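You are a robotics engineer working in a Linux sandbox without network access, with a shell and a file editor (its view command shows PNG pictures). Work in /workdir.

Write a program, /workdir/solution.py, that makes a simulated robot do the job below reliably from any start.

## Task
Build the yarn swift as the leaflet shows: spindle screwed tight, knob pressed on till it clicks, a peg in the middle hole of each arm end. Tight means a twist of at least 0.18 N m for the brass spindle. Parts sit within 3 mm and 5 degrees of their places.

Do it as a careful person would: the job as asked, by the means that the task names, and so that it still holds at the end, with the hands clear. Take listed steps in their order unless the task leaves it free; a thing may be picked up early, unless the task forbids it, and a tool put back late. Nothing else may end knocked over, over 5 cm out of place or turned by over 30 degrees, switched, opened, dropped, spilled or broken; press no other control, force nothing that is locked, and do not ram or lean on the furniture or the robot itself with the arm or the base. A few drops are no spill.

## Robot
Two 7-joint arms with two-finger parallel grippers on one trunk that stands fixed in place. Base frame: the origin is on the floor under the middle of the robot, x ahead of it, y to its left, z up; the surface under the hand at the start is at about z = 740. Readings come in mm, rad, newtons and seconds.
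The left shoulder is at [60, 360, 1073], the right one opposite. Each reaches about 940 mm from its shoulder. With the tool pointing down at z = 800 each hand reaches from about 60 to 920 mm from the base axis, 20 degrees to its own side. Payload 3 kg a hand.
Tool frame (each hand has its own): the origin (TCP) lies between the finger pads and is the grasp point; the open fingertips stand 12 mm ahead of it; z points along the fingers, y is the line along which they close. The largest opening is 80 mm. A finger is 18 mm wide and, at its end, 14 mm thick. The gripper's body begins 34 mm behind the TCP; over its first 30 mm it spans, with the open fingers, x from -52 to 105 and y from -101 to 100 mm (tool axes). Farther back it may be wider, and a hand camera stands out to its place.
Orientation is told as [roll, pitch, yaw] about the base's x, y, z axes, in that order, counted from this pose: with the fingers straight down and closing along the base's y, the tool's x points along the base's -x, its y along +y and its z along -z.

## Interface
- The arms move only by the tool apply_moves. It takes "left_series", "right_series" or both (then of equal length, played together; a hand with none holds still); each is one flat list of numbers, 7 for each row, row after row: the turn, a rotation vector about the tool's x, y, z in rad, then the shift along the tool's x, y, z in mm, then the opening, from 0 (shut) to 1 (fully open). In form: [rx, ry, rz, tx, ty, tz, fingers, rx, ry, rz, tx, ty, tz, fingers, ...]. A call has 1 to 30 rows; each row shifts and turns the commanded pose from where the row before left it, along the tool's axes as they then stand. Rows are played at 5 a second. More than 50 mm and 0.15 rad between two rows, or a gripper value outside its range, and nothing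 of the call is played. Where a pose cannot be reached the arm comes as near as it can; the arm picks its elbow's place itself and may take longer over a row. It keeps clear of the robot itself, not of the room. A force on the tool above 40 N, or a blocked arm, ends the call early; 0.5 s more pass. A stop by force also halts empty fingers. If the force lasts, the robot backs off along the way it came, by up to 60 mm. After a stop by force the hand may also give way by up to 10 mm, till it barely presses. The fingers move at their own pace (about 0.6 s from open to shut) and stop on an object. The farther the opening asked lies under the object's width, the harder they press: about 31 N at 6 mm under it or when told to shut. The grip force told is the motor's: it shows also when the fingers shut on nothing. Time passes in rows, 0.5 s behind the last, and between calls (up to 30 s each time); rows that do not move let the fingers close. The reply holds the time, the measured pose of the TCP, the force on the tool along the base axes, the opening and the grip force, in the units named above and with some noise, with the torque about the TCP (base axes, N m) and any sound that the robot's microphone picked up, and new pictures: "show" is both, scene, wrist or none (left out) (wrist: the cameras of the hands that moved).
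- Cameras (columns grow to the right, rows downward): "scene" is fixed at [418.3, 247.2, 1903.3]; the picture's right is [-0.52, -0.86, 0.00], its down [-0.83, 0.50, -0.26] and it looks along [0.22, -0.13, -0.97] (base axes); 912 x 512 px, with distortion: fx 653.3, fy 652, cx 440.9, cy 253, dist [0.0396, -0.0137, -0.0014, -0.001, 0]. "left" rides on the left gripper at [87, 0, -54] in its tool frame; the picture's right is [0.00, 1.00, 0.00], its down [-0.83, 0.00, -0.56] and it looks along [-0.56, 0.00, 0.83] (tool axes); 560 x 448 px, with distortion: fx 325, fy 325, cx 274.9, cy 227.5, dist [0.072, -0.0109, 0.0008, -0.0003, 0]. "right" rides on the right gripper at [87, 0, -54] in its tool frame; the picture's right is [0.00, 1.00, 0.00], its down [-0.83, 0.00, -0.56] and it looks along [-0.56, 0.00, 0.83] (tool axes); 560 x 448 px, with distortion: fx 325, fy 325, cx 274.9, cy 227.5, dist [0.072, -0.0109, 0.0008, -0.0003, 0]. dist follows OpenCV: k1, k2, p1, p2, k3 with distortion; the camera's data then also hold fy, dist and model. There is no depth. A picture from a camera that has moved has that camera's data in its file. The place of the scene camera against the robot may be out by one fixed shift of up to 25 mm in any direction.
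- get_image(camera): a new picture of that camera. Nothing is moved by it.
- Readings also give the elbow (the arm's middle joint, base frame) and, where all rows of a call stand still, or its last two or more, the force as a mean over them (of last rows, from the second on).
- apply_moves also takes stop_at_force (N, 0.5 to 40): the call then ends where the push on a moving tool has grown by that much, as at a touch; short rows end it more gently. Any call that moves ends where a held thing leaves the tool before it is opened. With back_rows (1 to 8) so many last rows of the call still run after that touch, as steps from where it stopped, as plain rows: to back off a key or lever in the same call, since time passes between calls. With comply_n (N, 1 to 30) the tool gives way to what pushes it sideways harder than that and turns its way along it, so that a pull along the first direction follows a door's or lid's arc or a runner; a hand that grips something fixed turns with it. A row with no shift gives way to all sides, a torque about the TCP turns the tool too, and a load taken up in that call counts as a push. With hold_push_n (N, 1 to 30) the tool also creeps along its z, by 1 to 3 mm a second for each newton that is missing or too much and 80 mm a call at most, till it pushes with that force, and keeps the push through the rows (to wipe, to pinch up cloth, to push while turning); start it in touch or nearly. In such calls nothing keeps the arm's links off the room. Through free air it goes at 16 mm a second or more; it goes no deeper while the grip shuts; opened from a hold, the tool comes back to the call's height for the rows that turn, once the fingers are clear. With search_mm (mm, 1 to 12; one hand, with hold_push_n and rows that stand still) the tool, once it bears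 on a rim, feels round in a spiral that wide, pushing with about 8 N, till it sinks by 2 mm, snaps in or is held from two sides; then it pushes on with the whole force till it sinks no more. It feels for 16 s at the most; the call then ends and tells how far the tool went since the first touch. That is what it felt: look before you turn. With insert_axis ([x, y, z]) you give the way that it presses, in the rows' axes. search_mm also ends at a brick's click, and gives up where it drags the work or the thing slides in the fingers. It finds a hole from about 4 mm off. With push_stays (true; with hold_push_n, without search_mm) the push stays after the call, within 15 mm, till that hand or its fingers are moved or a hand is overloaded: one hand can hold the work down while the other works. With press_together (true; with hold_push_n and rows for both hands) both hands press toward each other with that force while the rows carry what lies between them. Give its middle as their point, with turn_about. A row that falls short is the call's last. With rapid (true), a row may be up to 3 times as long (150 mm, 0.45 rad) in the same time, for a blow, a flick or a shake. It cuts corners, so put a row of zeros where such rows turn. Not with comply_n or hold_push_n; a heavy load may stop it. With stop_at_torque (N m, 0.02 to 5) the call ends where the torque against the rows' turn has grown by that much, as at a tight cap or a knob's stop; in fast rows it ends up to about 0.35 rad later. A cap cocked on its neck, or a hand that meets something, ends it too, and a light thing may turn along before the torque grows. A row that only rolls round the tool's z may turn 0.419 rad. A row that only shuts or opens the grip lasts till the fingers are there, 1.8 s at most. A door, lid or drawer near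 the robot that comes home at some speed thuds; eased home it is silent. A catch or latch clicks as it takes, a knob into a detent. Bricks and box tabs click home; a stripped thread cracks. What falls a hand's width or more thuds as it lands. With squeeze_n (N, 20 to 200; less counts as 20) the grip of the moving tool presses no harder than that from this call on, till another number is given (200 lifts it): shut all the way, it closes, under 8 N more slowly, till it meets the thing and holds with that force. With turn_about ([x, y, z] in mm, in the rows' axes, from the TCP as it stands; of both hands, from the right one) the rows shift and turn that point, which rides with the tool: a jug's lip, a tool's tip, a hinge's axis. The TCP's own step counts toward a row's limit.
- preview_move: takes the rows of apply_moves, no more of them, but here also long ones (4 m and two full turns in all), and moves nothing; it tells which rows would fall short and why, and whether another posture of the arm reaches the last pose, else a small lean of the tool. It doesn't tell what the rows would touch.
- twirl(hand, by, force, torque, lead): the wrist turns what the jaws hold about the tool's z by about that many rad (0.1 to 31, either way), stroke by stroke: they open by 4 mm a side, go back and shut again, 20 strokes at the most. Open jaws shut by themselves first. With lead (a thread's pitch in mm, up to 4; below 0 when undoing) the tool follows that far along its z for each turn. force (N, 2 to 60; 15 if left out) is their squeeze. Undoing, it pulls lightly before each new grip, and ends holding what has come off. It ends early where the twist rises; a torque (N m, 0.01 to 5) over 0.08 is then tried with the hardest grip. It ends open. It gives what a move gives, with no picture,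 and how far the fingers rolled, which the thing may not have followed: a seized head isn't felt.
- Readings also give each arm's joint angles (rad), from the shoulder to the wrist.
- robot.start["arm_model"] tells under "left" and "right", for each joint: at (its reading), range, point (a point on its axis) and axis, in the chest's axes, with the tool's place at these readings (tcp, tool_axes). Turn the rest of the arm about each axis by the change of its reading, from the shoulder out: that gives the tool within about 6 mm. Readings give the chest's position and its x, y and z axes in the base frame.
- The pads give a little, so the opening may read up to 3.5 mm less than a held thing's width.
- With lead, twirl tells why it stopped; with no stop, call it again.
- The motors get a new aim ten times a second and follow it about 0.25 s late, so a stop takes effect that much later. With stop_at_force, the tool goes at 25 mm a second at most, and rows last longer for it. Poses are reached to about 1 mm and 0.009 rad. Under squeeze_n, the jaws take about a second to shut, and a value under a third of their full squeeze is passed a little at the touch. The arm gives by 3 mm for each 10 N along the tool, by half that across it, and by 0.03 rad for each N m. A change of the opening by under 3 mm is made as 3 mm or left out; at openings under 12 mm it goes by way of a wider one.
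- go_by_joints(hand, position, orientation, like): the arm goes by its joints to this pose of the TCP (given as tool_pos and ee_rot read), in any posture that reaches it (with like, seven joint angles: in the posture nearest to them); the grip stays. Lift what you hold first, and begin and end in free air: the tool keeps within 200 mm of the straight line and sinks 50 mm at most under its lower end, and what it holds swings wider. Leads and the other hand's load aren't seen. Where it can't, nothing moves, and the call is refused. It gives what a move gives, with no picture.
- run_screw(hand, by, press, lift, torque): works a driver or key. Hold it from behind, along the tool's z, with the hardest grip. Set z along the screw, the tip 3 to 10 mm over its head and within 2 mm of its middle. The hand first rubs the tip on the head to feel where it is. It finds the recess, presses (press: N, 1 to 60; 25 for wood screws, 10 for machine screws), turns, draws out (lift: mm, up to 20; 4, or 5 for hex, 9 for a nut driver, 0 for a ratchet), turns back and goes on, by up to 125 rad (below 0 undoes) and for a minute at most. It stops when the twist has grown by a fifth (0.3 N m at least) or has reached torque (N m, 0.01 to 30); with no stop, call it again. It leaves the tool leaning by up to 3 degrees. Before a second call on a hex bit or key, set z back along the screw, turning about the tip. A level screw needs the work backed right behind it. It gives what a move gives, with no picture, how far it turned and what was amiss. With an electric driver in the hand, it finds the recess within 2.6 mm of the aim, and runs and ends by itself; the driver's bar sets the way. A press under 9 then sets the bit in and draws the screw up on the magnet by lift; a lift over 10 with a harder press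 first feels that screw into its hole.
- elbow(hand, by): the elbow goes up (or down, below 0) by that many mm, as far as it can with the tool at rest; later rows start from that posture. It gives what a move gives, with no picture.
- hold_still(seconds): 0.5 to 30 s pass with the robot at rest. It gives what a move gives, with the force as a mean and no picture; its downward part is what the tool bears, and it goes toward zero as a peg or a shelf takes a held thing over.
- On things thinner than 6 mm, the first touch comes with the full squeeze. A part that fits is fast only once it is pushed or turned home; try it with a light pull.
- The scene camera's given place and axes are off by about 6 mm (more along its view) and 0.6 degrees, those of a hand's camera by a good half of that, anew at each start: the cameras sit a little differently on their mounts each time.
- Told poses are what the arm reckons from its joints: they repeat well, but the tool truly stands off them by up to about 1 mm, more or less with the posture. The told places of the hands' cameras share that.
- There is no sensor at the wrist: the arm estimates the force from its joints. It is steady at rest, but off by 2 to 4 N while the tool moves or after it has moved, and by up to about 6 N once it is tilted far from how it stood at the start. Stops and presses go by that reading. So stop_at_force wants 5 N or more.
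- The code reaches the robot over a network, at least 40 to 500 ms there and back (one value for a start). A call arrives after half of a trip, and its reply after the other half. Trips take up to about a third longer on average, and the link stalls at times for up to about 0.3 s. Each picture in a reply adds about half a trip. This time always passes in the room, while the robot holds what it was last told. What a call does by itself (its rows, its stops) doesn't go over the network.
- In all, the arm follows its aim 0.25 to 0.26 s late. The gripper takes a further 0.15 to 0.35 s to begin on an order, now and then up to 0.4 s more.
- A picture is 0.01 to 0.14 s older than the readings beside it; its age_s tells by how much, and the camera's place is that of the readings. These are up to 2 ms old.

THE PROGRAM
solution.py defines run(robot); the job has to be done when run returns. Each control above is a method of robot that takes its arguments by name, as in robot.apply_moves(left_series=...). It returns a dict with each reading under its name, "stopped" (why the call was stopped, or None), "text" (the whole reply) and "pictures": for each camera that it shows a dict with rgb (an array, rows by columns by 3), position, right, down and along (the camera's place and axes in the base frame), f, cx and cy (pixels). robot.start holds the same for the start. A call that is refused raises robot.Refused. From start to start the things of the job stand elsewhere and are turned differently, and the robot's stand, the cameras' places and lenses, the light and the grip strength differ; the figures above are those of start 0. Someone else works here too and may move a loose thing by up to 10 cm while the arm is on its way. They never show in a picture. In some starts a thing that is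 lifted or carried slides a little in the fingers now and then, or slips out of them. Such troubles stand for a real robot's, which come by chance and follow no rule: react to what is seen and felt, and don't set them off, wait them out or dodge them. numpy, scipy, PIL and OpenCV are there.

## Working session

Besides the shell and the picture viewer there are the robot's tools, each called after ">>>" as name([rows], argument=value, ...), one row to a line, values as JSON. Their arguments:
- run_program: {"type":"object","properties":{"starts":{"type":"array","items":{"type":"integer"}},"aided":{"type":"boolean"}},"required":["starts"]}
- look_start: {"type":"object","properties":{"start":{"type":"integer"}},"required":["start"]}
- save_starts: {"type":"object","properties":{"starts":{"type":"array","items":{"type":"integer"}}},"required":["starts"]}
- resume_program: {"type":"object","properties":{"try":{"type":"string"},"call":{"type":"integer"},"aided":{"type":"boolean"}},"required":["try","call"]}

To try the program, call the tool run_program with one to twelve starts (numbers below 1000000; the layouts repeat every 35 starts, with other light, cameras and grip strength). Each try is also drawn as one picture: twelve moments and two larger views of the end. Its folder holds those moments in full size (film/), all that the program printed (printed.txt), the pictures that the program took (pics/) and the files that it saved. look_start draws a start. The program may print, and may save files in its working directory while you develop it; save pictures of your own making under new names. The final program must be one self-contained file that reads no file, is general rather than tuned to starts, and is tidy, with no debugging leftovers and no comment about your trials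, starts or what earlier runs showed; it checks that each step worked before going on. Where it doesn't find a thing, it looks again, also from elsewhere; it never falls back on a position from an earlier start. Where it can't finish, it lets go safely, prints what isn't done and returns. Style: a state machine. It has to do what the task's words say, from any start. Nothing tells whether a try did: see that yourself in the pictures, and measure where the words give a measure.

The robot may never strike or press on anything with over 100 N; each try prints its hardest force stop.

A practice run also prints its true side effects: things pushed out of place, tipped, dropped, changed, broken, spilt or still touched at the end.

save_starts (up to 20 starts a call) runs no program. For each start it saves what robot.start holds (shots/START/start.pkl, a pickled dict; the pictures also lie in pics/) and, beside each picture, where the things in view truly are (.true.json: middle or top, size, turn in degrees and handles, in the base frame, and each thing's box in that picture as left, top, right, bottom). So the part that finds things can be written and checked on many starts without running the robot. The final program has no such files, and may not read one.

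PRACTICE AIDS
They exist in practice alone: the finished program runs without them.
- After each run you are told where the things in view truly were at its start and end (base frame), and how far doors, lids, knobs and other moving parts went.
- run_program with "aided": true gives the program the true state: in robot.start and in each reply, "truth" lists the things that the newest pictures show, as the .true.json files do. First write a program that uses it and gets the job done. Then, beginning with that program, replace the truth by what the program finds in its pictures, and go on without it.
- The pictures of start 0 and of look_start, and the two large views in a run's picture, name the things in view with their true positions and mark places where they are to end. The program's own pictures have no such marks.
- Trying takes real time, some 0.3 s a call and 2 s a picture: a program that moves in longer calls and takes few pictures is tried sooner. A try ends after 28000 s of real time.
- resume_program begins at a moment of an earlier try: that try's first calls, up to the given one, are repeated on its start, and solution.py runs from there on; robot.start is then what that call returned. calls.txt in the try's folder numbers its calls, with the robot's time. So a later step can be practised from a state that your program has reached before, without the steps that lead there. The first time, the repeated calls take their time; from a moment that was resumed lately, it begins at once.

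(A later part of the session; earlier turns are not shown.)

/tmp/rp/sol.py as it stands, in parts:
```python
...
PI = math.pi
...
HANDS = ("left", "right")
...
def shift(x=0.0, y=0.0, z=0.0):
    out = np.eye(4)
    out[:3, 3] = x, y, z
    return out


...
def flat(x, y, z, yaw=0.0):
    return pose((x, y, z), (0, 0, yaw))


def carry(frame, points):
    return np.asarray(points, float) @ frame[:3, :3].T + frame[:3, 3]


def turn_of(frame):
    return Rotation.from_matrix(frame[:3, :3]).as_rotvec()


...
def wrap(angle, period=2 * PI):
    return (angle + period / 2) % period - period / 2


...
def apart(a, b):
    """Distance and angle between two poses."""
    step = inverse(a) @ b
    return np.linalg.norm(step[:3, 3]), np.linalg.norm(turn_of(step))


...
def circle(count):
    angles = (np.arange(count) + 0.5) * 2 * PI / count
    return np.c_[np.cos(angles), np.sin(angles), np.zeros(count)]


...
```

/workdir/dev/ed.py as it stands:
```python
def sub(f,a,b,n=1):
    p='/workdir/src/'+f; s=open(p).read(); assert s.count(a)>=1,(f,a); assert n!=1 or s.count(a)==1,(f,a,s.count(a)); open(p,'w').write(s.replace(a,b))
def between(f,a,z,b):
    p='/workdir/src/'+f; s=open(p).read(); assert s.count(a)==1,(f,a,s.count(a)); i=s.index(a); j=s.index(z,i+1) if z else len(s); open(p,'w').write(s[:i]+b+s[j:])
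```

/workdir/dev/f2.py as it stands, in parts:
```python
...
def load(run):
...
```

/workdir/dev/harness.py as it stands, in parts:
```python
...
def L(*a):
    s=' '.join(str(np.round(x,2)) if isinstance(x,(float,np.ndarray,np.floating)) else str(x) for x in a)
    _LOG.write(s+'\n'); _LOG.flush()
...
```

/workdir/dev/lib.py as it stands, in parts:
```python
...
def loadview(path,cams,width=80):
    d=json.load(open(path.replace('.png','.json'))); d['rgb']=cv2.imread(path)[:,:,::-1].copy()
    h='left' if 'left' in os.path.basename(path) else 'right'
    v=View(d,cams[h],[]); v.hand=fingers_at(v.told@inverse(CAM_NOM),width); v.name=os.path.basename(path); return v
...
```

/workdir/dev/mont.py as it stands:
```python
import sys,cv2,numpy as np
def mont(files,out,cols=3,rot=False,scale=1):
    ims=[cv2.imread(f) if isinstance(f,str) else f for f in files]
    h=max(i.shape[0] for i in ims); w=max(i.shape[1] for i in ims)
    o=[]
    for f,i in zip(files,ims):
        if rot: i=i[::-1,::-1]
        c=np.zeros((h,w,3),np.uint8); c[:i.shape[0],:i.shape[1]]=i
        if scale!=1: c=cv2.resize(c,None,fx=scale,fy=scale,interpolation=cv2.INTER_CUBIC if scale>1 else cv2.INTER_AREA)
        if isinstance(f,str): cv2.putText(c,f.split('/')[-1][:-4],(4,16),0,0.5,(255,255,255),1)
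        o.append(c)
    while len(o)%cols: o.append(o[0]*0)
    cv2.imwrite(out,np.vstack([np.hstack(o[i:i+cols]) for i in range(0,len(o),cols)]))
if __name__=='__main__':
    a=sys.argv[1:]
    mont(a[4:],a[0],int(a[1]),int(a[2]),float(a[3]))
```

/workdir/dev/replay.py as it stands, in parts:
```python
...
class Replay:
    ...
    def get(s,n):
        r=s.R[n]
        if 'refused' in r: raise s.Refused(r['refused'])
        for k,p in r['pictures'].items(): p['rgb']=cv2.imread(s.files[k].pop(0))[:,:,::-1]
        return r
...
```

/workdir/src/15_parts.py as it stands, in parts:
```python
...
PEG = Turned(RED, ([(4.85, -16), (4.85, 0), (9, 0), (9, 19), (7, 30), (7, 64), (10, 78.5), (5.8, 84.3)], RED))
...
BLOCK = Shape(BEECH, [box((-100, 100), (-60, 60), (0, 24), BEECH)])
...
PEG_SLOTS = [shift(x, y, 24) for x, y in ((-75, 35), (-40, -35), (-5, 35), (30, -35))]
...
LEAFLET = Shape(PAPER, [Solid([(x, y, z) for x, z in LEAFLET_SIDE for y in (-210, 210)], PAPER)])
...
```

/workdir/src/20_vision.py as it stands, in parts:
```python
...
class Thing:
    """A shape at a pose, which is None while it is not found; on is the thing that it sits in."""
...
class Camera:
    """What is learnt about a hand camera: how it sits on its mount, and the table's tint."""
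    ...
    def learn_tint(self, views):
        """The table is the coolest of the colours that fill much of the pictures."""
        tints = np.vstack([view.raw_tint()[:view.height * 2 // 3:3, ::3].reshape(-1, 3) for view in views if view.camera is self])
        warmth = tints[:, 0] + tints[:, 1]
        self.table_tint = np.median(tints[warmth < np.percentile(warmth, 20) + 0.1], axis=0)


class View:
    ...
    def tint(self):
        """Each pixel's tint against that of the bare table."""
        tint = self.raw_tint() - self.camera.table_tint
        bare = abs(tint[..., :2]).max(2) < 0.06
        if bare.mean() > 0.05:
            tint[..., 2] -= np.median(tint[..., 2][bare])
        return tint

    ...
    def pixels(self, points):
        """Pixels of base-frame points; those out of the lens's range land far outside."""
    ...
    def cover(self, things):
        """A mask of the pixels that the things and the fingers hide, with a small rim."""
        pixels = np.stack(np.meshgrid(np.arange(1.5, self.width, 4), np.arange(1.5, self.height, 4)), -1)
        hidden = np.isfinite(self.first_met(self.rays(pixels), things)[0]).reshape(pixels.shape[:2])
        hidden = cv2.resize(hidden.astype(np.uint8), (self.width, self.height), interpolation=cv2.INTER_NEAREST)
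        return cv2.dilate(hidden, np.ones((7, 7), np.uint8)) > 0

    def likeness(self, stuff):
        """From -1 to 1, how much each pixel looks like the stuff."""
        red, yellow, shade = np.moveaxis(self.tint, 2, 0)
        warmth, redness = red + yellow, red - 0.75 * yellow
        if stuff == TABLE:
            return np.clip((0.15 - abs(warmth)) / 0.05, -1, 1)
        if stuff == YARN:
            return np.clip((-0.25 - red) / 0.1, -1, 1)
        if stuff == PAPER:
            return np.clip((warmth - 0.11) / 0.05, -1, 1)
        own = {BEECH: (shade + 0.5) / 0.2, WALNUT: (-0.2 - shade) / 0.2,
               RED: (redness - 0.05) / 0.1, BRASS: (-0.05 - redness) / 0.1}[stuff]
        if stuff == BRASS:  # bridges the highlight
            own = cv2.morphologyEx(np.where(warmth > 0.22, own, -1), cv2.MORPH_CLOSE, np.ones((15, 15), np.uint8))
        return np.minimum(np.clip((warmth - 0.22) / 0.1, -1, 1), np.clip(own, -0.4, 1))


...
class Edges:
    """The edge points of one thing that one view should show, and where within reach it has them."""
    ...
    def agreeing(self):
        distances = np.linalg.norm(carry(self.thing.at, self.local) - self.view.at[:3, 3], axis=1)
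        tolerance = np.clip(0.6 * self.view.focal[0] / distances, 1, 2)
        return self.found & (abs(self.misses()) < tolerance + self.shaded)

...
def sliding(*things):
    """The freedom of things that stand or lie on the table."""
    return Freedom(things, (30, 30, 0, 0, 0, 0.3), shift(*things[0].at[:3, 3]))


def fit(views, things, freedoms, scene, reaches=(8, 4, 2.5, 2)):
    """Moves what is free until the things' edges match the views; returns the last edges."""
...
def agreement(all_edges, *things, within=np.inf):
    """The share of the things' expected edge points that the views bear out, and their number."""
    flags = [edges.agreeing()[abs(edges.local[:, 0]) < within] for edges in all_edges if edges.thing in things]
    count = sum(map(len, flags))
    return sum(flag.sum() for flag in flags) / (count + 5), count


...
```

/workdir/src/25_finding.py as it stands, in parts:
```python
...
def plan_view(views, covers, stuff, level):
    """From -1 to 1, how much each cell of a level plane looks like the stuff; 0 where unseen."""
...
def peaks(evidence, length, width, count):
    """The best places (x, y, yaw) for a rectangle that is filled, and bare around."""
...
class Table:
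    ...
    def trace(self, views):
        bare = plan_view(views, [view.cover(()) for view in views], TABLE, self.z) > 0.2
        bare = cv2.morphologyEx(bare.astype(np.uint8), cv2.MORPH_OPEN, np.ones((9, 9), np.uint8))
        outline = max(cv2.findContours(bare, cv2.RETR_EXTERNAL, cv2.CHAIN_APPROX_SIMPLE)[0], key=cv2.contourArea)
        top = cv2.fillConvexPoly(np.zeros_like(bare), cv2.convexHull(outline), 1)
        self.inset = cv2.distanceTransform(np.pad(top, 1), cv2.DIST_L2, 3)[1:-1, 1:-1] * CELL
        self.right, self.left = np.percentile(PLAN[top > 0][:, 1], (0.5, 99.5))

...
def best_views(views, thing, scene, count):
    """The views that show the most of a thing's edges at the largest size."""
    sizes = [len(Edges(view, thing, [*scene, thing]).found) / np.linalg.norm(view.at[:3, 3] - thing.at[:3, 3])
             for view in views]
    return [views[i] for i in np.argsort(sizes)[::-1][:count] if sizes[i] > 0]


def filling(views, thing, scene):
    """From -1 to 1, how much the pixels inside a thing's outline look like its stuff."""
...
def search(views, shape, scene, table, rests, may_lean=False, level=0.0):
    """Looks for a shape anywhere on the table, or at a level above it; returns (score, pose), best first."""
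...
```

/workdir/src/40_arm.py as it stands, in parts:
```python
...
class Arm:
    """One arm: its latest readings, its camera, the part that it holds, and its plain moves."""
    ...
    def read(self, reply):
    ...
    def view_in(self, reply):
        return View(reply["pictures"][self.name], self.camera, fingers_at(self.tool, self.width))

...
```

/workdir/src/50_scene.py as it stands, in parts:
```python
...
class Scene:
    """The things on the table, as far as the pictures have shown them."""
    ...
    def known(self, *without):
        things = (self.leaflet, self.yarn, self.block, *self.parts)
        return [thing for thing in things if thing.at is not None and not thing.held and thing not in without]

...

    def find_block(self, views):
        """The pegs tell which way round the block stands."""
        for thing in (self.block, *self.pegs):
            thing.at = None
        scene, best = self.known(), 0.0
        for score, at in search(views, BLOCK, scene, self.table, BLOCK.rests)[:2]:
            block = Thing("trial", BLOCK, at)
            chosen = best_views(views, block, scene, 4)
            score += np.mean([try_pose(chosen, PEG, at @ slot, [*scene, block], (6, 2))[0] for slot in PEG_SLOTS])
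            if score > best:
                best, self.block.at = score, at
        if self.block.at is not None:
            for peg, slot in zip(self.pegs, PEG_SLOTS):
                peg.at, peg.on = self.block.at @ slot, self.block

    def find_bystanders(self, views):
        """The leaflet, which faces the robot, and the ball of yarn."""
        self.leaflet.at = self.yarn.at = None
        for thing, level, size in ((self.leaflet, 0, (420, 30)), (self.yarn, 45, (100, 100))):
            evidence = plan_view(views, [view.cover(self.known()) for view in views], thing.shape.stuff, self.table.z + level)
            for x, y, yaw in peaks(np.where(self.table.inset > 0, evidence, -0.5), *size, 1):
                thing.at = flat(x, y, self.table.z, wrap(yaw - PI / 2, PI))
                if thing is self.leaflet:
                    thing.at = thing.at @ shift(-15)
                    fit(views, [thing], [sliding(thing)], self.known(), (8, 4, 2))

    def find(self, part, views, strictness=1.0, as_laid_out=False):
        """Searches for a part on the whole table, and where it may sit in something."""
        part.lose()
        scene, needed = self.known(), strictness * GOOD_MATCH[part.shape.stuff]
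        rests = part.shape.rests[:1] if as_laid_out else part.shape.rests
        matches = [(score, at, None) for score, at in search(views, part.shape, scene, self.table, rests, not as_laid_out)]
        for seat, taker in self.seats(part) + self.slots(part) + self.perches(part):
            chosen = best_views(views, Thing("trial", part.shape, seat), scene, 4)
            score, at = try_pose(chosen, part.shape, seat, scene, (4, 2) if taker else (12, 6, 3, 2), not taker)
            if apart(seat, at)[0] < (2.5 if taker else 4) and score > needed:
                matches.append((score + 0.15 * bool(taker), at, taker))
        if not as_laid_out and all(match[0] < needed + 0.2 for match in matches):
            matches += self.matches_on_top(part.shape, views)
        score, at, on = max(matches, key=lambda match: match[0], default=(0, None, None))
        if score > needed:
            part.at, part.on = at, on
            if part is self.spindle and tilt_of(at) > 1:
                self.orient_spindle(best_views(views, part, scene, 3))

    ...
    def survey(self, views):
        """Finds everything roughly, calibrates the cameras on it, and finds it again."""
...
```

```bash
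cd /workdir/dev; ./ctx 037_start162 "!!" 1 26 0 190; echo; ./ctx 037_start164 "!!" 1 200 0 150 | grep -v "^#" | head -40
```

```text
 pin 0.01
 find spindle [ 834. -171. 754. 112. 27. -112.] None 0.53/376
#27 mv5 l t69 [450.4 432.5 955.2] F [-0.2 -1.9 1.1] w 80.0 q [ 0.09 -0.28 -0.28]
#28 mv21 r t74 [ 802.7 -152.5 902.3] F [ 0.9 -1.4 -0.1] w 80.0 q [0.36 0.87 0.01]
#30 mv26 r t80 [ 793.8 -137.3 898. ] F [-0.3 -1.3 0.3] w 80.0 q [ 0.46 0.92 -0.26]
 pin 1.25
 pin 0.01
 find spindle [ 831. -170. 755. 112. 28. -112.] None 0.82/398
table 739.79
== on_choose
== on_pick lower foot
 plan lower foot r(-34,14|w40 l0 g10 c1) ~ r(-34,14|w40 l0 g10 c1)
#32 mv17 r t88 [740.2 0.9 824.8] F [ 0.4 -1.3 -0.8] w 80.0 q [0.45 1.03 0.06]
 track lower foot True 0.92/202 sup 0.83 vague 0.08 d [1.34 0.29 0. ] [ 0. 0. -0.06]
#34 mv4 r t90 [740.7 0.5 824.2] F [ 1.1 -0.7 -0.5] w 60.0 q [0.44 1.03 0.07]
#35 mv14 r {sf10} t93 [740.5 0.5 754. ] F [ 0.3 -0.8 0.1] w 60.0 q [0.45 1.17 0.06]
#36 mv1 r t94 [740.5 0.6 754. ] F [-0.5 -1.3 -1. ] w 39.8 q [0.45 1.17 0.06]
#37 mv6 r {sf25} t96 [739.7 0.1 778.9] F [ 0.2 -0.7 -2.2] w 39.8 q [0.45 1.11 0.06]
#38 mv2 r t97 [741.2 0.3 815.3] F [-0.1 -1. -2.1] w 39.8 q [0.44 1.05 0.07]
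 load lower foot 0.92 d(tool) [ 1.4 -0.33 -1.06] [0.01 0.13 0.11]
== on_place lower foot
 plan lower foot r(-34,14|w40 l0 g10 c1) ~ r(-34,14|w40 l0 g10 c1)
#40 mv6 r t99 [612.2 -82.2 782.5] F [ 1. -1.2 -0.6] w 39.8 q [0.42 0.65 0.05]
 load lower foot 0.81 d(tool) [-0.29 -0.33 -0.34] [ 0.01 -0.01 0.14]
#42 mv17 r {sf8} t102 [611.7 -82.1 769.8] F [1. 0.2 0.1] w 39.8 q [0.42 0.68 0.05] stopped in row 8: FORCE
 LOWER lower foot in 1 [ 0.6 0.1 17.3]
!! the lower foot met something on the table

 track block True 0.89/499 sup 0.82 vague 0.07 d [0.04 0.09 0. ] [0. 0. 0.01]
 track peg True 0.82/330 sup 0.75 vague 0.09 d [ 0.06 -0.2 -0.08] [-0.12 0.13 0. ]
 track peg True 0.75/348 sup 0.63 vague 0.07 d [-0.14 0.15 0.1 ] [ 0.17 -0.02 -0.03]
 track peg True 0.93/342 sup 0.93 vague 0.07 d [-0.01 0.11 0.02] [0.11 0.01 0. ]
 track peg True 0.75/342 sup 0.71 vague 0.07 d [ 0.12 -0.31 0.08] [-0. -0.29 0.02]
 track lower foot True 0.94/547 sup 0.93 vague 0.06 d [0. 0. 0.] [0. 0. 0.]
 track spindle True 0.66/396 sup 0.64 vague 0.09 d [-0.86 -0.24 -0. ] [-0.09 -0. 0. ]
 track knob True 0.95/168 sup 0.95 vague 0.14 d [ 0. -0. 0.] [0. 0. 0.01]
 find upper foot None
 find upper arm None
 track block True 0.89/499 sup 0.82 vague 0.07 d [0.04 0.09 0. ] [0. 0. 0.01]
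 track peg True 0.82/330 sup 0.76 vague 0.09 d [ 0.07 -0.21 -0.08] [-0.12 0.12 0. ]
 track peg True 0.75/348 sup 0.63 vague 0.07 d [-0.14 0.15 0.1 ] [ 0.17 -0.03 -0.03]
 track peg True 0.93/342 sup 0.93 vague 0.07 d [-0.01 0.12 0.02] [0.11 0.02 0. ]
 track peg True 0.75/342 sup 0.71 vague 0.06 d [ 0.12 -0.31 0.08] [ 0. -0.29 0.02]
 track lower foot True 0.94/547 sup 0.93 vague 0.06 d [ 0. -0. 0.] [ 0. 0. -0.]
 track spindle True 0.65/396 sup 0.63 vague 0.09 d [-0.02 0. -0. ] [-0.06 0. 0. ]
 track knob True 0.95/168 sup 0.95 vague 0.14 d [ 0. -0. 0.] [0. 0. 0.01]
 find upper foot None
 find upper arm None
 track block True 0.89/499 sup 0.82 vague 0.07 d [0.04 0.09 0. ] [0. 0. 0.01]
 track peg True 0.82/331 sup 0.75 vague 0.09 d [ 0.07 -0.21 -0.07] [-0.11 0.12 0. ]
 track peg True 0.75/348 sup 0.63 vague 0.07 d [-0.14 0.15 0.1 ] [ 0.18 -0.02 -0.03]
 track peg True 0.93/342 sup 0.93 vague 0.07 d [-0.01 0.12 0.02] [0.11 0.02 0. ]
 track peg True 0.75/342 sup 0.71 vague 0.06 d [ 0.12 -0.32 0.08] [ 0. -0.29 0.02]
 track lower foot True 0.94/547 sup 0.93 vague 0.06 d [-0. 0. 0.] [0. 0. 0.]
 track spindle True 0.65/396 sup 0.63 vague 0.09 d [ 0. 0. -0.] [-0.01 0. 0. ]
 track lower arm True 0.71/484 sup 0.68 vague 0.09 d [ 0.01 -0.26 0. ] [ 0. 0. -0.08]
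 track knob True 0.95/168 sup 0.95 vague 0.14 d [0. 0. 0.] [0. 0. 0.01]
 find upper foot None
 find upper arm None
 track block True 0.89/499 sup 0.82 vague 0.07 d [0.04 0.09 0. ] [0. 0. 0.01]
 track peg True 0.82/331 sup 0.75 vague 0.09 d [ 0.07 -0.21 -0.07] [-0.11 0.11 0. ]
 track peg True 0.75/348 sup 0.63 vague 0.07 d [-0.14 0.15 0.1 ] [ 0.18 -0.02 -0.03]
 track peg True 0.93/342 sup 0.93 vague 0.07 d [-0.01 0.12 0.02] [0.11 0.01 0. ]
 track peg True 0.75/342 sup 0.71 vague 0.06 d [ 0.12 -0.32 0.08] [ 0. -0.3 0.02]
 track lower foot True 0.94/547 sup 0.93 vague 0.06 d [0. 0. 0.] [ 0. 0. -0.]
 track spindle True 0.65/396 sup 0.63 vague 0.09 d [-0. 0. -0.] [-0.01 0. 0. ]
 track lower arm True 0.71/484 sup 0.68 vague 0.09 d [-0. -0. 0.] [ 0. 0. -0.]
 track knob True 0.88/164 sup 0.85 vague 0.14 d [-0.16 0.04 0. ] [0. 0. 0.02]
```

```bash
cd /workdir/dev; for r in 162 164; do grep -v "^   err\| pic " ../runs/037_start$r/log.txt | sed -n 1,60p | grep "find\|table\|==" | head -24| cut -c1-120; echo; done; ls ../runs/037_start164/pics | head -20 | tr '\n' ' '; cd /tmp; python -c "
import cv2,numpy as np,glob
I=[]
for r in ('162','164'):
  F=sorted(glob.glob(f'/workdir/runs/037_start{r}/pics/*.png'))
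  F=[f for f in F if 'scene' in f][:1]+[f for f in F if 'scene' not in f][:2]
  I.append(np.hstack([cv2.resize(cv2.imread(f),None,fx=380/cv2.imread(f).shape[0],fy=380/cv2.imread(f).shape[0]) for f in F]))
cv2.imwrite('a.png',np.vstack(I))"
```

```text
== on_survey 
   find lower foot [682. 309. 740.   0.   0.   6.] None 0.43/579
   find upper foot [759.  21. 740.   0.   0.  42.] None 0.32/486
   find lower arm [655. 192. 740.   0.   0.  16.] None 0.42/768
   find upper arm [658. 392. 740.   0.   0.   1.] None 0.39/816
   find lower foot [763.  23. 738.   0.   0.  43.] None 0.76/559
   find upper foot [682. 313. 738.   0.   0.   6.] None 0.93/484
   find lower arm [656. 197. 738.   0.   0.  16.] None 0.98/799
   find upper arm [659. 397. 738.   0.   0.   1.] None 0.99/817
   find knob [ 712. -333.  738.    0.    0.   -2.] None 0.61/186
   find spindle [ 834. -171.  754.  112.   27. -112.] None 0.53/376
   find spindle [ 831. -170.  755.  112.   28. -112.] None 0.82/398
table 739.79
== on_choose 
== on_pick lower foot
== on_place lower foot
!! the lower foot met something on the table
== on_recover lower foot
== on_search lower foot

== on_survey 
   find lower foot [634. 309. 740.   0.   0. 176.] None 0.30/581
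   find upper foot [653. 176. 740.   0.   0. 157.] None 0.22/499
   find lower arm [1167.  -49.  740.    0.    0.   12.] None 0.43/371
   find upper arm [712. 509. 740.   0.   0.  10.] None 0.33/693
   find lower foot [657. 173. 739.   0.   0. 159.] None 0.98/562
   find upper foot None
   find lower arm [720. 513. 739.   0.   0.  11.] None 0.87/627
   find upper arm None
   find knob [ 668. -314.  739.    0.    0.    1.] None 0.97/182
   find spindle [ 884. -163.  755.  107.   34. -107.] None 0.75/350
   find spindle [ 883. -162.  755.  107.   35. -107.] None 0.75/390
table 739.28
== on_choose 
== on_pick lower foot
== on_place lower foot
== on_choose lower foot
== on_search upper foot

000_left.json 000_left.png 000_right.json 000_right.png 000_scene.json 000_scene.png 007_left.json 007_left.png 010_left.json 010_left.png 012_left.json 012_left.png 015_left.json 015_left.png 017_left.json 017_left.png 021_right.json 021_right.png 024_right.json 024_right.png 
```

View /tmp/a.png

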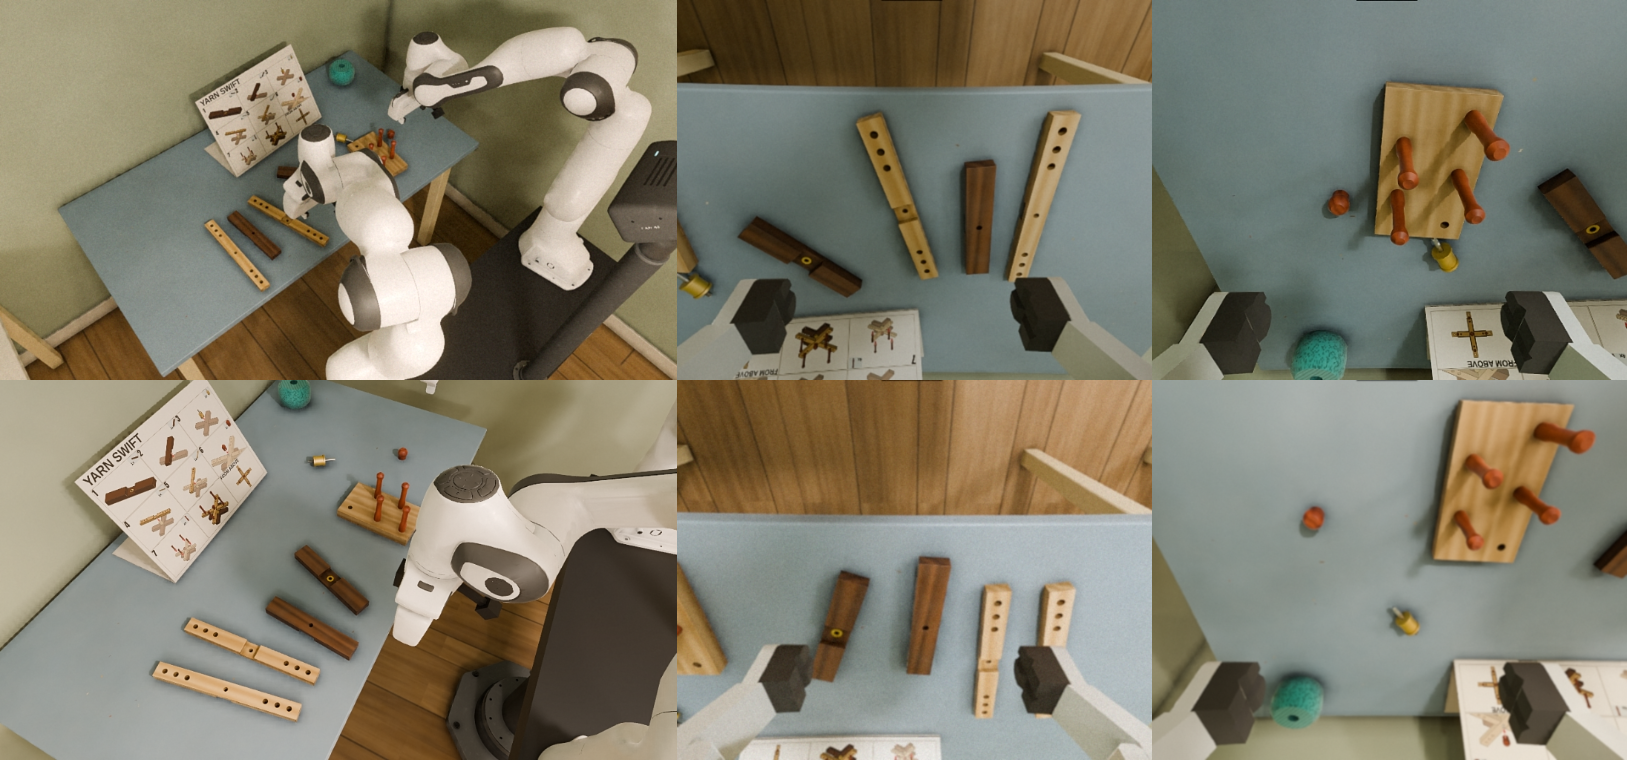

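```bash
cd /workdir/dev; ls ../survey | head -5; ls ../survey | wc -l; ls ../runs | tr '\n' ' ' | cut -c1-1800; echo; cat > s2.py <<'EOF'
# survey test on recorded scans
import glob,pickle,numpy as np,sys,os,time,cv2
from replay import Replay
os.chdir('/tmp'); ns={'__name__':__name__}
exec(compile(''.join(open(f).read() for f in sorted(glob.glob('/workdir/src/[0-9]*.py'))),'sol','exec'),ns); globals().update(ns)
np.set_printoptions(suppress=True,linewidth=200)
def six(T): return np.r_[T[:3,3],np.degrees(turn_of(T))]
def overlay(view,things,scene,name=None):
    im=cv2.resize(view.rgb.astype(np.uint8)[:,:,::-1],None,fx=2,fy=2,interpolation=cv2.INTER_CUBIC)
    for t in things:
        if t.at is None: continue
        e=Edges(view,t,scene,2)
        for p,ok,f in zip(view.pixels(carry(t.at,e.local)),e.agreeing(),e.found):
            cv2.circle(im,tuple(int(round(x)) for x in ((p+.5)*2-.5)*16),20,(0,255,0) if ok else (0,0,255) if f else (255,0,255),-1,cv2.LINE_AA,4)
    if name: cv2.imwrite(name+'.jpg',im[::-1,::-1])
    return im[::-1,::-1]
def scan(run,n=12):
    R=Replay('/workdir/runs/'+run,999); arms={h:Arm(R,h) for h in HANDS}; V=[a.first_view for a in arms.values()]
    for i in range(1,len(R.R)):
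        if len(V)>=n: break
        r=R.get(i)
        if 'left_tool_pos' in r:
            for a in arms.values(): a.read(r)
        else:
            for h in r['pictures']: V.append(arms[h].view_in(r))
    for a in arms.values(): a.camera.learn_tint(V)
    return V
def show(sc,V):
    for t in (sc.leaflet,sc.yarn,sc.block,*sc.parts[:6]):
        if t.at is None: print('   ',t.name,None); continue
        B=best_views(V,t,sc.known(t),4)
        print('   ',t.name,six(t.at).round(),'%.2f/%d'%agreement([Edges(v,t,sc.known(),2) for v in B],t))
    for c in {v.camera:0 for v in V}: print('    mount',six(c.mount).round(2),'tint',c.table_tint.round(2))
    print('    z',sc.table.z)
if __name__=='__main__':
  _c=Scene.calibrate
  def c(s,V,r): print('  before'); show(s,V); _c(s,V,r)
  Scene.calibrate=c
  for run in sys.argv[1:]:
    V=scan(run); sc=Scene(); t=time.time(); sc.survey(V); print(run,'%.0fs'%(time.time()-t)); show(sc,V)
EOF
export OMP_NUM_THREADS=1; (python s2.py 037_start162 > /tmp/o1.txt 2>&1 &); python s2.py 037_start164 > /tmp/o2.txt 2>&1; sleep 4; cat /tmp/o1.txt /tmp/o2.txt
```

```text
0
1
10
11
12
70
001_start0 004_start0 005_start0 006_start0 007_start0 007_start1 007_start10 007_start11 007_start2 007_start3 007_start4 007_start5 007_start6 007_start7 007_start8 007_start9 008_start12 008_start13 008_start14 008_start15 008_start16 008_start17 008_start18 008_start19 008_start20 008_start21 008_start22 008_start23 009_start24 009_start25 009_start26 009_start27 009_start28 009_start29 009_start30 009_start31 009_start32 009_start33 009_start34 010_start37 011_start4 011_start5 012_start4 012_start5 013_start4 013_start5 014_start4 014_start5 015_start4 015_start5 016_start4 016_start5 017_start4 018_start4 019_start4 020_start4 021_start4 022_start1 022_start3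 022_start4 022_start5 023_start4 024_start4 025_start1 025_start5 025_start7 025_start8 026_start1 026_start10 026_start12 026_start13 026_start14 026_start15 026_start8 026_start9 027_start1 028_start1 029_start28 030_start12 030_start14 030_start15 030_start35 030_start41 030_start46 030_start56 030_start63 030_start67 030_start72 031_start16 031_start17 031_start18 031_start19 031_start20 031_start22 031_start23 031_start24 032_start105 032_start111 032_start122 032_start123 032_start126 032_start130 032_start131 032_start132 032_start135 032_start136 032_start138 032_start139 033_start111 034_start111 035_start111 036_start111 037_start141 037_start142 037_start146 037_start151 037_start156 037_start159 037_start160 037_start162 037_start163 037_start164 037_start166 037_start169 

  before
    leaflet None
    yarn None
    block [991. 121. 740.   0.   0. -85.] 0.55/366
    lower foot [682. 309. 740.   0.   0.   6.] 0.44/768
    upper foot [759.  21. 740.   0.   0.  42.] 0.30/657
    spindle None
    lower arm [655. 192. 740.   0.   0.  16.] 0.56/1065
    upper arm [658. 392. 740.   0.   0.   1.] 0.46/1115
    knob None
    mount [0. 0. 0. 0. 0. 0.] tint [-0.1   0.02  4.83]
    mount [0. 0. 0. 0. 0. 0.] tint [-0.11  0.02  4.9 ]
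    z 740.0
  before
    leaflet [1193.  -56.  738.    0.    0.   -2.] 0.29/107
    yarn [1047. -399.  738.   -0.   -0.  -90.] 0.00/127
    block [993. 127. 738.   0.   0. -85.] 0.66/365
    lower foot [763.  23. 738.   0.   0.  43.] 0.82/751
    upper foot [682. 313. 738.   0.   0.   6.] 0.93/651
    spindle [ 834. -171.  754.  112.   27. -112.] 0.46/508
    lower arm [656. 197. 738.   0.   0.  16.] 0.99/1096
    upper arm [659. 397. 738.   0.   0.   1.] 0.98/1116
    knob [ 712. -333.  738.    0.    0.   -2.] 0.56/243
    mount [ 2.04 -0.9   2.46 -0.11  0.5   0.13] tint [-0.1   0.02  4.83]
    mount [-1.27  4.74  0.17  1.24  0.01  1.17] tint [-0.11  0.02  4.9 ]
    z 737.9030594843713
037_start162 22s
    leaflet [943.  11. 740.   0.   0.   5.] 0.86/83
    yarn [1059. -399.  740.   -0.   -0.  -90.] 0.02/126
    block [993. 128. 740.   0.   0. -85.] 0.89/226
    lower foot [764.  23. 740.   0.   0.  43.] 0.93/745
    upper foot [682. 314. 740.   0.   0.   6.] 0.93/651
    spindle [ 831. -170.  755.  112.   28. -112.] 0.74/509
    lower arm [657. 197. 740.   0.   0.  16.] 0.99/1086
    upper arm [659. 398. 740.   0.   0.   1.] 0.98/1116
    knob [ 713. -331.  740.    0.    0.  -13.] 0.88/243
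    mount [ 2.02 -0.08  0.76 -0.11  0.53  0.05] tint [-0.1   0.02  4.83]
    mount [ 0.66 -1.16  5.56  0.24 -0.37  0.54] tint [-0.11  0.02  4.9 ]
    z 739.792315270209
  before
    leaflet None
    yarn None
    block [628. -70. 740.   0.   0.  -3.] 0.29/620
    lower foot [634. 309. 740.   0.   0. 176.] 0.35/772
    upper foot [653. 176. 740.   0.   0. 157.] 0.25/667
    spindle None
    lower arm [1167.  -49.  740.    0.    0.   12.] 0.43/376
    upper arm [712. 509. 740.   0.   0.  10.] 0.41/821
    knob None
    mount [0. 0. 0. 0. 0. 0.] tint [-0.06 -0.    5.05]
    mount [0. 0. 0. 0. 0. 0.] tint [-0.04  0.03  5.06]
    z 740.0
  before
    leaflet [777. 439. 739.   0.   0. -86.] 0.31/175
    yarn [1080. -399.  739.   -0.   -0.  -90.] 0.27/170
    block [632. -74. 739.   0.   0.  -3.] 0.96/614
    lower foot [657. 173. 739.   0.   0. 159.] 0.99/749
    upper foot None
    spindle [ 884. -163.  755.  107.   34. -107.] 0.74/481
    lower arm [720. 513. 739.   0.   0.  11.] 0.88/639
    upper arm None
    knob [ 668. -314.  739.    0.    0.    1.] 0.98/236
    mount [-0.86  1.75 -6.15 -0.51 -0.16 -0.2 ] tint [-0.06 -0.    5.05]
    mount [1.03 1.84 9.18 0.38 0.03 0.11] tint [-0.04  0.03  5.06]
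    z 739.0746868385534
037_start164 21s
    leaflet [778. 439. 739.   0.   0. -86.] 0.30/177
    yarn [1080. -399.  739.   -0.   -0.  -90.] 0.26/168
    block [632. -74. 739.   0.   0.  -3.] 0.95/613
    lower foot [657. 173. 739.   0.   0. 159.] 0.99/750
    upper foot None
    spindle [ 884. -162.  755.  107.   34. -107.] 0.75/479
    lower arm [720. 513. 739.   0.   0.  11.] 0.88/639
    upper arm None
    knob [ 667. -314.  739.    0.    0.   -1.] 0.97/246
    mount [-0.88  1.7  -6.12 -0.52 -0.16 -0.2 ] tint [-0.06 -0.    5.05]
    mount [0.89 1.91 8.96 0.39 0.07 0.11] tint [-0.04  0.03  5.06]
    z 739.2792590455629
```

```bash
cd /workdir; ls survey | tr '\n' ' '; ls survey/0 | tr '\n' ' '; ls shots | tr '\n' ' '; ls shots/3 shots/3/pics | tr '\n' ' '; for r in runs/007_start3 runs/011_start4 runs/026_start8 runs/030_start12; do echo; echo $r; ls $r | grep -v jpg | tr '\n' ' '; done; ls dev; python - <<'EOF'
import json,glob
for f in glob.glob('/workdir/shots/22/**/*.true.json',recursive=True): print(f,str(json.load(open(f)))[:700])
EOF
```

```text
0 1 10 11 12 13 14 15 16 17 18 19 2 20 21 22 23 24 25 26 27 28 29 3 30 31 32 33 34 4 5 6 7 8 9 lay0.pkl lay1.pkl lay10.pkl lay11.pkl lay12.pkl lay13.pkl lay14.pkl lay15.pkl lay16.pkl lay17.pkl lay18.pkl lay19.pkl lay2.pkl lay20.pkl lay21.pkl lay22.pkl lay23.pkl lay24.pkl lay25.pkl lay26.pkl lay27.pkl lay28.pkl lay29.pkl lay3.pkl lay30.pkl lay31.pkl lay32.pkl lay33.pkl lay34.pkl lay4.pkl lay5.pkl lay6.pkl lay7.pkl lay8.pkl lay9.pkl 000_left.json 000_left.png 000_right.json 000_right.png 000_scene.json 000_scene.png 002_right.json 002_right.png 003_right.json 003_right.png 005_right.json 005_right.png 006_right.json 006_right.png 008_right.json 008_right.png 011_left.json 011_left.png 012_left.json 012_left.png 013_left.json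 013_left.png 015_left.json 015_left.png 016_left.json 016_left.png 0 1 10 11 12 13 14 15 16 17 18 19 2 20 21 22 23 24 25 26 27 28 29 3 30 31 32 33 34 4 5 6 7 8 9 shots/3: pics start.pkl  shots/3/pics: 000_left.json 000_left.png 000_right.json 000_right.png 000_scene.json 000_scene.png 
runs/007_start3
calls.txt film film.png pics printed.txt solution.py 
runs/011_start4
calls.txt film film.png log.txt pics printed.txt scene.pkl solution.py 
runs/026_start8
calls.txt film film.png log.txt pics printed.txt replies.pkl scene.pkl solution.py 
runs/030_start12
calls.txt film film.png log.txt pics printed.txt replies.pkl scene.pkl solution.py __pycache__
c1.py
c2.py
c3.py
c4.py
cam.py
crop.py
ctx
drop.py
e1.py
e2.py
e3.py
ed.py
f1.py
f10.py
f2.py
f3.py
f4.py
f5.py
f6.py
f7.py
f8.py
f9.py
geo.py
geo2.py
h1.py
h2.py
harness.py
k1.py
lib.py
m1.py
m2.py
mo.py
mont.py
p1.py
p2.py
p3.py
p4.py
plot.py
pv.py
r1.py
r2.py
r3.py
r4.py
r5.py
r6.py
replay.py
resume.py
resume.txt
s2.py
sum
survey_prog.py
t1.py
t2.py
t3.py
x1.py
```

```bash
cd /workdir; cat dev/lib.py | head -60; python - <<'EOF'
import pickle,glob,numpy as np
np.set_printoptions(suppress=True,precision=1)
d=pickle.load(open('/workdir/survey/lay22.pkl','rb')); print(type(d), d.keys() if isinstance(d,dict) else len(d))
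try:
  for n,a in d['things']: print(n,a[:3,3])
except Exception as e: print(e)
print(glob.glob('/workdir/pics/*')[:8])
EOF
ls runs/*/replies.pkl | wc -l
```

```text
import glob,json,sys,os
_src=''.join(open(f).read() for f in sorted(glob.glob('/workdir/src/[0-9]*.py')))
open('/tmp/_all.py','w').write(_src)
exec(compile(_src,'/tmp/_all.py','exec'))
from mont import mont
CAM_NOM=np.eye(4); CAM_NOM[:3,:3]=np.array([[0,1,0],[-.8269,0,-.5624],[-.5624,0,.8269]]).T; CAM_NOM[:3,3]=(86.8,0,-53.5)
def loadview(path,cams,width=80):
    d=json.load(open(path.replace('.png','.json'))); d['rgb']=cv2.imread(path)[:,:,::-1].copy()
    h='left' if 'left' in os.path.basename(path) else 'right'
    v=View(d,cams[h],[]); v.hand=fingers_at(v.told@inverse(CAM_NOM),width); v.name=os.path.basename(path); return v
def draw(view,all_edges,s=2):
    im=cv2.resize(view.rgb.astype(np.uint8)[:,:,::-1],None,fx=s,fy=s,interpolation=cv2.INTER_CUBIC)
    for e in all_edges:
        if e.view is view:
            for p,ok,f in zip(view.pixels(carry(e.thing.at,e.local)),e.agreeing(),e.found):
                cv2.circle(im,tuple(int(round(x)) for x in ((p+.5)*s-.5)*16),16,(0,255,0) if ok else (0,0,255) if f else (255,0,255),-1,cv2.LINE_AA,4)
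    return im
<class 'dict'> dict_keys(['things', 'mounts', 'table'])
leaflet [944.1  12.5 739.7]
yarn [1071.  -402.   739.7]
block [ 667.9 -214.8  739.5]
peg [ 596.2 -173.6  763.5]
peg [ 625.  -246.4  763.5]
peg [ 666.  -179.6  763.5]
peg [ 694.8 -252.5  763.5]
lower foot [764.7  24.1 739.5]
upper foot [682.5 314.6 739.5]
lower arm [656.9 197.7 739.5]
upper arm [659.1 398.5 739.5]
knob [ 714.4 -330.2  739.5]
spindle [ 829.8 -170.1  755.2]
[]
58
```

```bash
cd /workdir/dev; cat > sd.py <<'EOF'
# survey data set
from lib import *
import pickle,re,time
np.set_printoptions(suppress=True,linewidth=200)
def dataset():
    D={int(os.path.basename(d)):d for d in glob.glob('/workdir/survey/*') if os.path.isdir(d)}
    for d in sorted(glob.glob('/workdir/runs/0[3-9]*')):
        n=int(d.split('start')[1])
        if n>=35 and n not in D: D[n]=d+'/pics'
    return dict(sorted(D.items()))
def scan(d):
    F=sorted((f for f in glob.glob(d+'/*.png') if 'scene' not in f),key=lambda f:int(os.path.basename(f).split('_')[0]))[:12]
    cams={h:Camera() for h in HANDS}; V=[loadview(f,cams) for f in F]
    for c in cams.values(): c.learn_tint(V)
    return V
def ref(n): return pickle.load(open(f'/workdir/survey/lay{n%35}.pkl','rb'))['things']
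def six(T): return np.r_[T[:3,3],np.degrees(turn_of(T))]
EOF
cat > t9.py <<'EOF'
from sd import *
D=dataset(); print(len(D),list(D))
I=[]
for n in (162,164,5,12,131,159):
    V=scan(D[n]); leaf=Thing('l',LEAFLET,dict(ref(n))['leaflet'])
    v=max(V,key=lambda v:v.cover([leaf]).mean()*(v.cover([leaf]).mean()<.45))
    w=v.tint[...,0]+v.tint[...,1]
    lk=np.minimum(np.clip((w-.11)/.05,-1,1),np.clip((.45-w)/.08,-1,1))
    I.append(np.vstack([v.rgb[::-1,::-1,::-1].astype('uint8'),np.dstack([((lk+1)*127).astype('uint8')[::-1,::-1]]*3)]))
cv2.imwrite('/tmp/a.png',cv2.resize(np.hstack(I),None,fx=.5,fy=.5,interpolation=cv2.INTER_AREA))
EOF
OMP_NUM_THREADS=1 python t9.py
```

```text
66 [0, 1, 2, 3, 4, 5, 6, 7, 8, 9, 10, 11, 12, 13, 14, 15, 16, 17, 18, 19, 20, 21, 22, 23, 24, 25, 26, 27, 28, 29, 30, 31, 32, 33, 34, 35, 41, 46, 56, 63, 67, 72, 105, 111, 122, 123, 126, 130, 131, 132, 135, 136, 138, 139, 141, 142, 146, 151, 156, 159, 160, 162, 163, 164, 166, 169]
```

View /tmp/a.png

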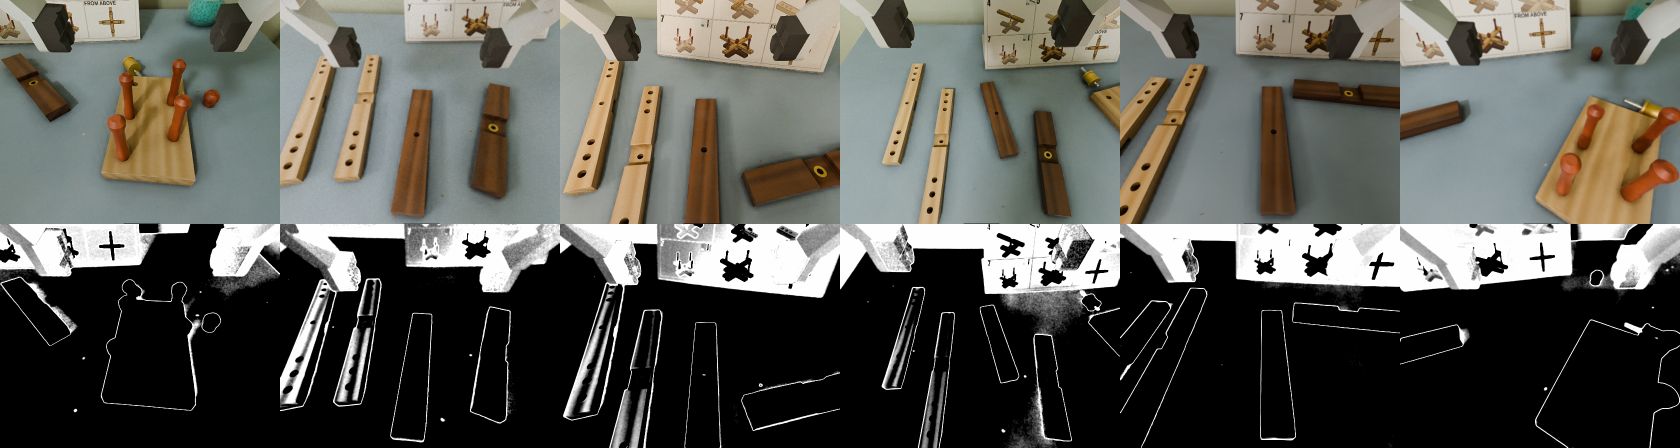

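```bash
cd /workdir/dev; python - <<'EOF'
from ed import *
sub('20_vision',"""            return np.clip((warmth - 0.11) / 0.05, -1, 1)
""","""            return np.clip(np.minimum(warmth - 0.11, 0.45 - warmth) / 0.05, -1, 1)
""")
between('50_scene','    def find_block(self, views):','    def find(self, part','''    def find_block(self, views):
        """The pegs tell the block from anything else, and which way round it stands."""
        for thing in (self.block, *self.pegs):
            thing.at = None
        scene, best = self.known(), 0.0
        for score, at in search(views, BLOCK, scene, self.table, BLOCK.rests):
            block = Thing("trial", BLOCK, at)
            chosen = best_views(views, block, scene, 4)
            redness = np.mean([filling(chosen, Thing("trial", PEG, at @ slot), [*scene, block]) for slot in PEG_SLOTS])
            if redness > 0.1 and score + 2 * redness > best:
                best, self.block.at = score + 2 * redness, at
        if self.block.at is not None:
            for peg, slot in zip(self.pegs, PEG_SLOTS):
                peg.at, peg.on = self.block.at @ slot, self.block

    def find_bystanders(self, views):
        """The leaflet, which faces the robot, and the ball of yarn."""
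        self.leaflet.at = self.yarn.at = None
        covers = [view.cover(()) for view in views]
        for thing, level, size in ((self.leaflet, 0, (420, 80)), (self.yarn, 45, (100, 100))):
            evidence = plan_view(views, covers, thing.shape.stuff, self.table.z + level)
            for x, y, yaw in peaks(np.where(self.table.inset > 0, evidence, -0.5), *size, 1):
                thing.at = flat(x, y, self.table.z, wrap(yaw - PI / 2, PI))
        if self.leaflet.at is not None:
            self.leaflet.at = self.leaflet.at @ shift(-40)
            fit(views, [self.leaflet], [sliding(self.leaflet)], self.known(), (16, 8, 4, 2))

''')
EOF
cat ed.py; cat > t10.py <<'EOF'
from sd import *
D=dataset(); K=list(D)[int(sys.argv[1])::2]
for n in K:
    V=scan(D[n]); sc=Scene(); sc.table.trace(V); sc.find_bystanders(V); R=dict(ref(n))
    out=[]
    for t in (sc.leaflet,sc.yarn):
        out.append(None if t.at is None else six(inverse(R[t.name])@t.at)[[0,1,5]].round())
    scene=sc.known(); L=[]
    for score, at in search(V, BLOCK, scene, sc.table, BLOCK.rests):
        block = Thing("trial", BLOCK, at); chosen = best_views(V, block, scene, 4)
        redness = np.mean([filling(chosen, Thing("trial", PEG, at @ slot), [*scene, block]) for slot in PEG_SLOTS])
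        d,a=apart(at,R['block']); L.append(('*' if d<25 and a<.3 else '')+'%.2f/%.2f'%(score,redness))
    print(n,out[0],out[1] is not None and np.hypot(*out[1][:2]).round(),*L,flush=True)
EOF
export OMP_NUM_THREADS=1; (python t10.py 0 > /tmp/o1.txt 2>&1 &); python t10.py 1 > /tmp/o2.txt 2>&1; sleep 4; cat /tmp/o1.txt /tmp/o2.txt | sort -n
```

```text
def sub(f,a,b,n=1):
    p='/workdir/src/'+f; s=open(p).read(); assert s.count(a)>=1,(f,a); assert n!=1 or s.count(a)==1,(f,a,s.count(a)); open(p,'w').write(s.replace(a,b))
def between(f,a,z,b):
    p='/workdir/src/'+f; s=open(p).read(); assert s.count(a)==1,(f,a,s.count(a)); i=s.index(a); j=s.index(z,i+1) if z else len(s); open(p,'w').write(s[:i]+b+s[j:])
                                                     ~^^^^^^^^
                                                     ~^^^^^^^^
    out.append(None if t.at is None else six(inverse(R[t.name])@t.at)[[0,1,5]].round())
    out.append(None if t.at is None else six(inverse(R[t.name])@t.at)[[0,1,5]].round())
  File "/workdir/dev/t10.py", line 7, in <module>
  File "/workdir/dev/t10.py", line 7, in <module>
0 [-139.  371.   87.] 4.0 *0.65/0.23 0.57/-0.34 0.42/-0.36 0.23/-0.34 0.19/-0.37 0.09/-0.30
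KeyError: 'yarn'
KeyError: 'yarn'
Traceback (most recent call last):
Traceback (most recent call last):
1 [-147.  407.  -80.] False *0.56/0.16 0.53/-0.37
2 [-4.  1. -0.] 76.0 *0.54/0.18 0.46/-0.41
3 [-316.  277.   83.] 9.0 0.32/0.04 *0.31/0.34 0.29/0.09 0.27/-0.40 0.05/0.05 0.04/0.02
4 [-176.  558.  -88.] False *0.62/0.28 0.56/-0.33
5 [-335.  130.  -74.] 3.0 *0.31/0.21 0.30/-0.36 0.04/-0.46 0.04/-0.71
6 [-164.  538.   72.] 12.0 *0.54/0.14 0.46/-0.47
7 [-306.  424.  -90.] 9.0 0.27/-0.05 *0.20/0.13 0.19/-0.39 0.19/-0.05 0.18/0.00 0.14/0.07
8 [-153.  370.   78.] 3.0 0.38/-0.38 *0.38/0.23 0.37/-0.49 0.37/-0.36 0.24/-0.38 0.17/-0.37
9 [-8. -3. -0.] 9.0 *0.38/0.25 0.36/-0.46 0.11/-0.52 0.09/-0.55
10 [-201.  258.   81.] 4.0 *0.45/0.24 0.41/-0.49
11 [-241.  430.  -85.] 36.0 *0.55/0.15 0.47/-0.43 0.20/-0.16 0.18/-0.21 0.08/-0.70 0.07/-0.69
12 [-577.   62.  -91.] 3.0 *0.47/0.20 0.41/-0.39 0.24/-0.15 0.20/-0.36 0.20/-0.38 0.19/-0.30
13 [ 0. -3.  2.] 12.0 *0.50/0.12 0.46/-0.47
14 [-65. 493. -81.] 15.0 *0.21/0.43 0.16/-0.38
15 [-110.  570.  -92.] 9.0 0.30/-0.25 *0.30/0.14
16 [-7. -6.  0.] 6.0 *0.31/0.20 0.31/-0.39
17 [-2. -3.  2.] 3.0 *0.49/0.11 0.46/-0.46
18 [-66. 360. -85.] 3.0 *0.66/0.30 0.57/-0.43
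19 [-182.  523.   67.] 9.0 *0.30/0.10 0.29/-0.45 0.12/-0.11 0.09/-0.25
20 [-175.  329.  -87.] 9.0 *0.52/0.33 0.48/-0.40
21 [-169.  482.  -80.] False *0.56/0.54 0.53/-0.32 0.28/-0.15 0.26/0.00 0.19/-0.09 0.18/-0.06
22 [-293.  436.  -94.] 6.0 *0.58/0.39 0.53/-0.39 0.30/0.01 0.27/-0.04
23 [-329.  255.  -82.] False *0.39/0.14 0.37/-0.51
24 [-262.  295.  -87.] 9.0 *0.42/0.20 0.39/-0.51
25 [ 3. -2. -0.] 6.0 *0.46/0.04 0.34/-0.49
26 [-3.  2. -0.] 17.0 *0.57/0.62 0.53/-0.43 0.12/-0.66 0.11/-0.52
27 [-197.  409.   76.] 52.0 0.22/-0.51 *0.22/0.20
28 [-6. -1. -2.] False *0.42/0.04 0.41/-0.48
29 [-195.  461.  -80.] 12.0 0.42/-0.28 0.42/-0.36 *0.39/0.00 0.38/-0.42 0.20/-0.29 0.19/-0.42
30 [-1. -1.  0.] 7.0 *0.58/0.59 0.52/-0.07 0.14/-0.60 0.13/-0.63
31 [-4. -4.  1.] 7.0 *0.57/0.20 0.51/-0.44
32 [-174.  266.  -80.] False *0.49/0.08 0.45/-0.42
33 [-1.  1. -0.] 4.0 *0.82/0.05 0.73/-0.42
34 [-341.  418.  -90.] False *0.82/0.62 0.72/-0.46
35 [ 3.  4. -1.] 4.0 *0.55/0.26 0.49/-0.36 0.12/-0.65 0.12/-0.63
41 [-123.  519.   73.] 34.0 *0.28/0.15 0.25/-0.37 0.10/-0.40 0.08/-0.47
46 [-227.  429.  -86.] 74.0 *0.75/0.15 0.66/-0.44Traceback (most recent call last):
  File "<stdin>", line 2, in <module>
  File "/workdir/dev/ed.py", line 2, in sub
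    p='/workdir/src/'+f; s=open(p).read(); assert s.count(a)>=1,(f,a); assert n!=1 or s.count(a)==1,(f,a,s.count(a)); open(p,'w').write(s.replace(a,b))
                           ~~~~^^^
FileNotFoundError: [Errno 2] No such file or directory: '/workdir/src/20_vision'
```

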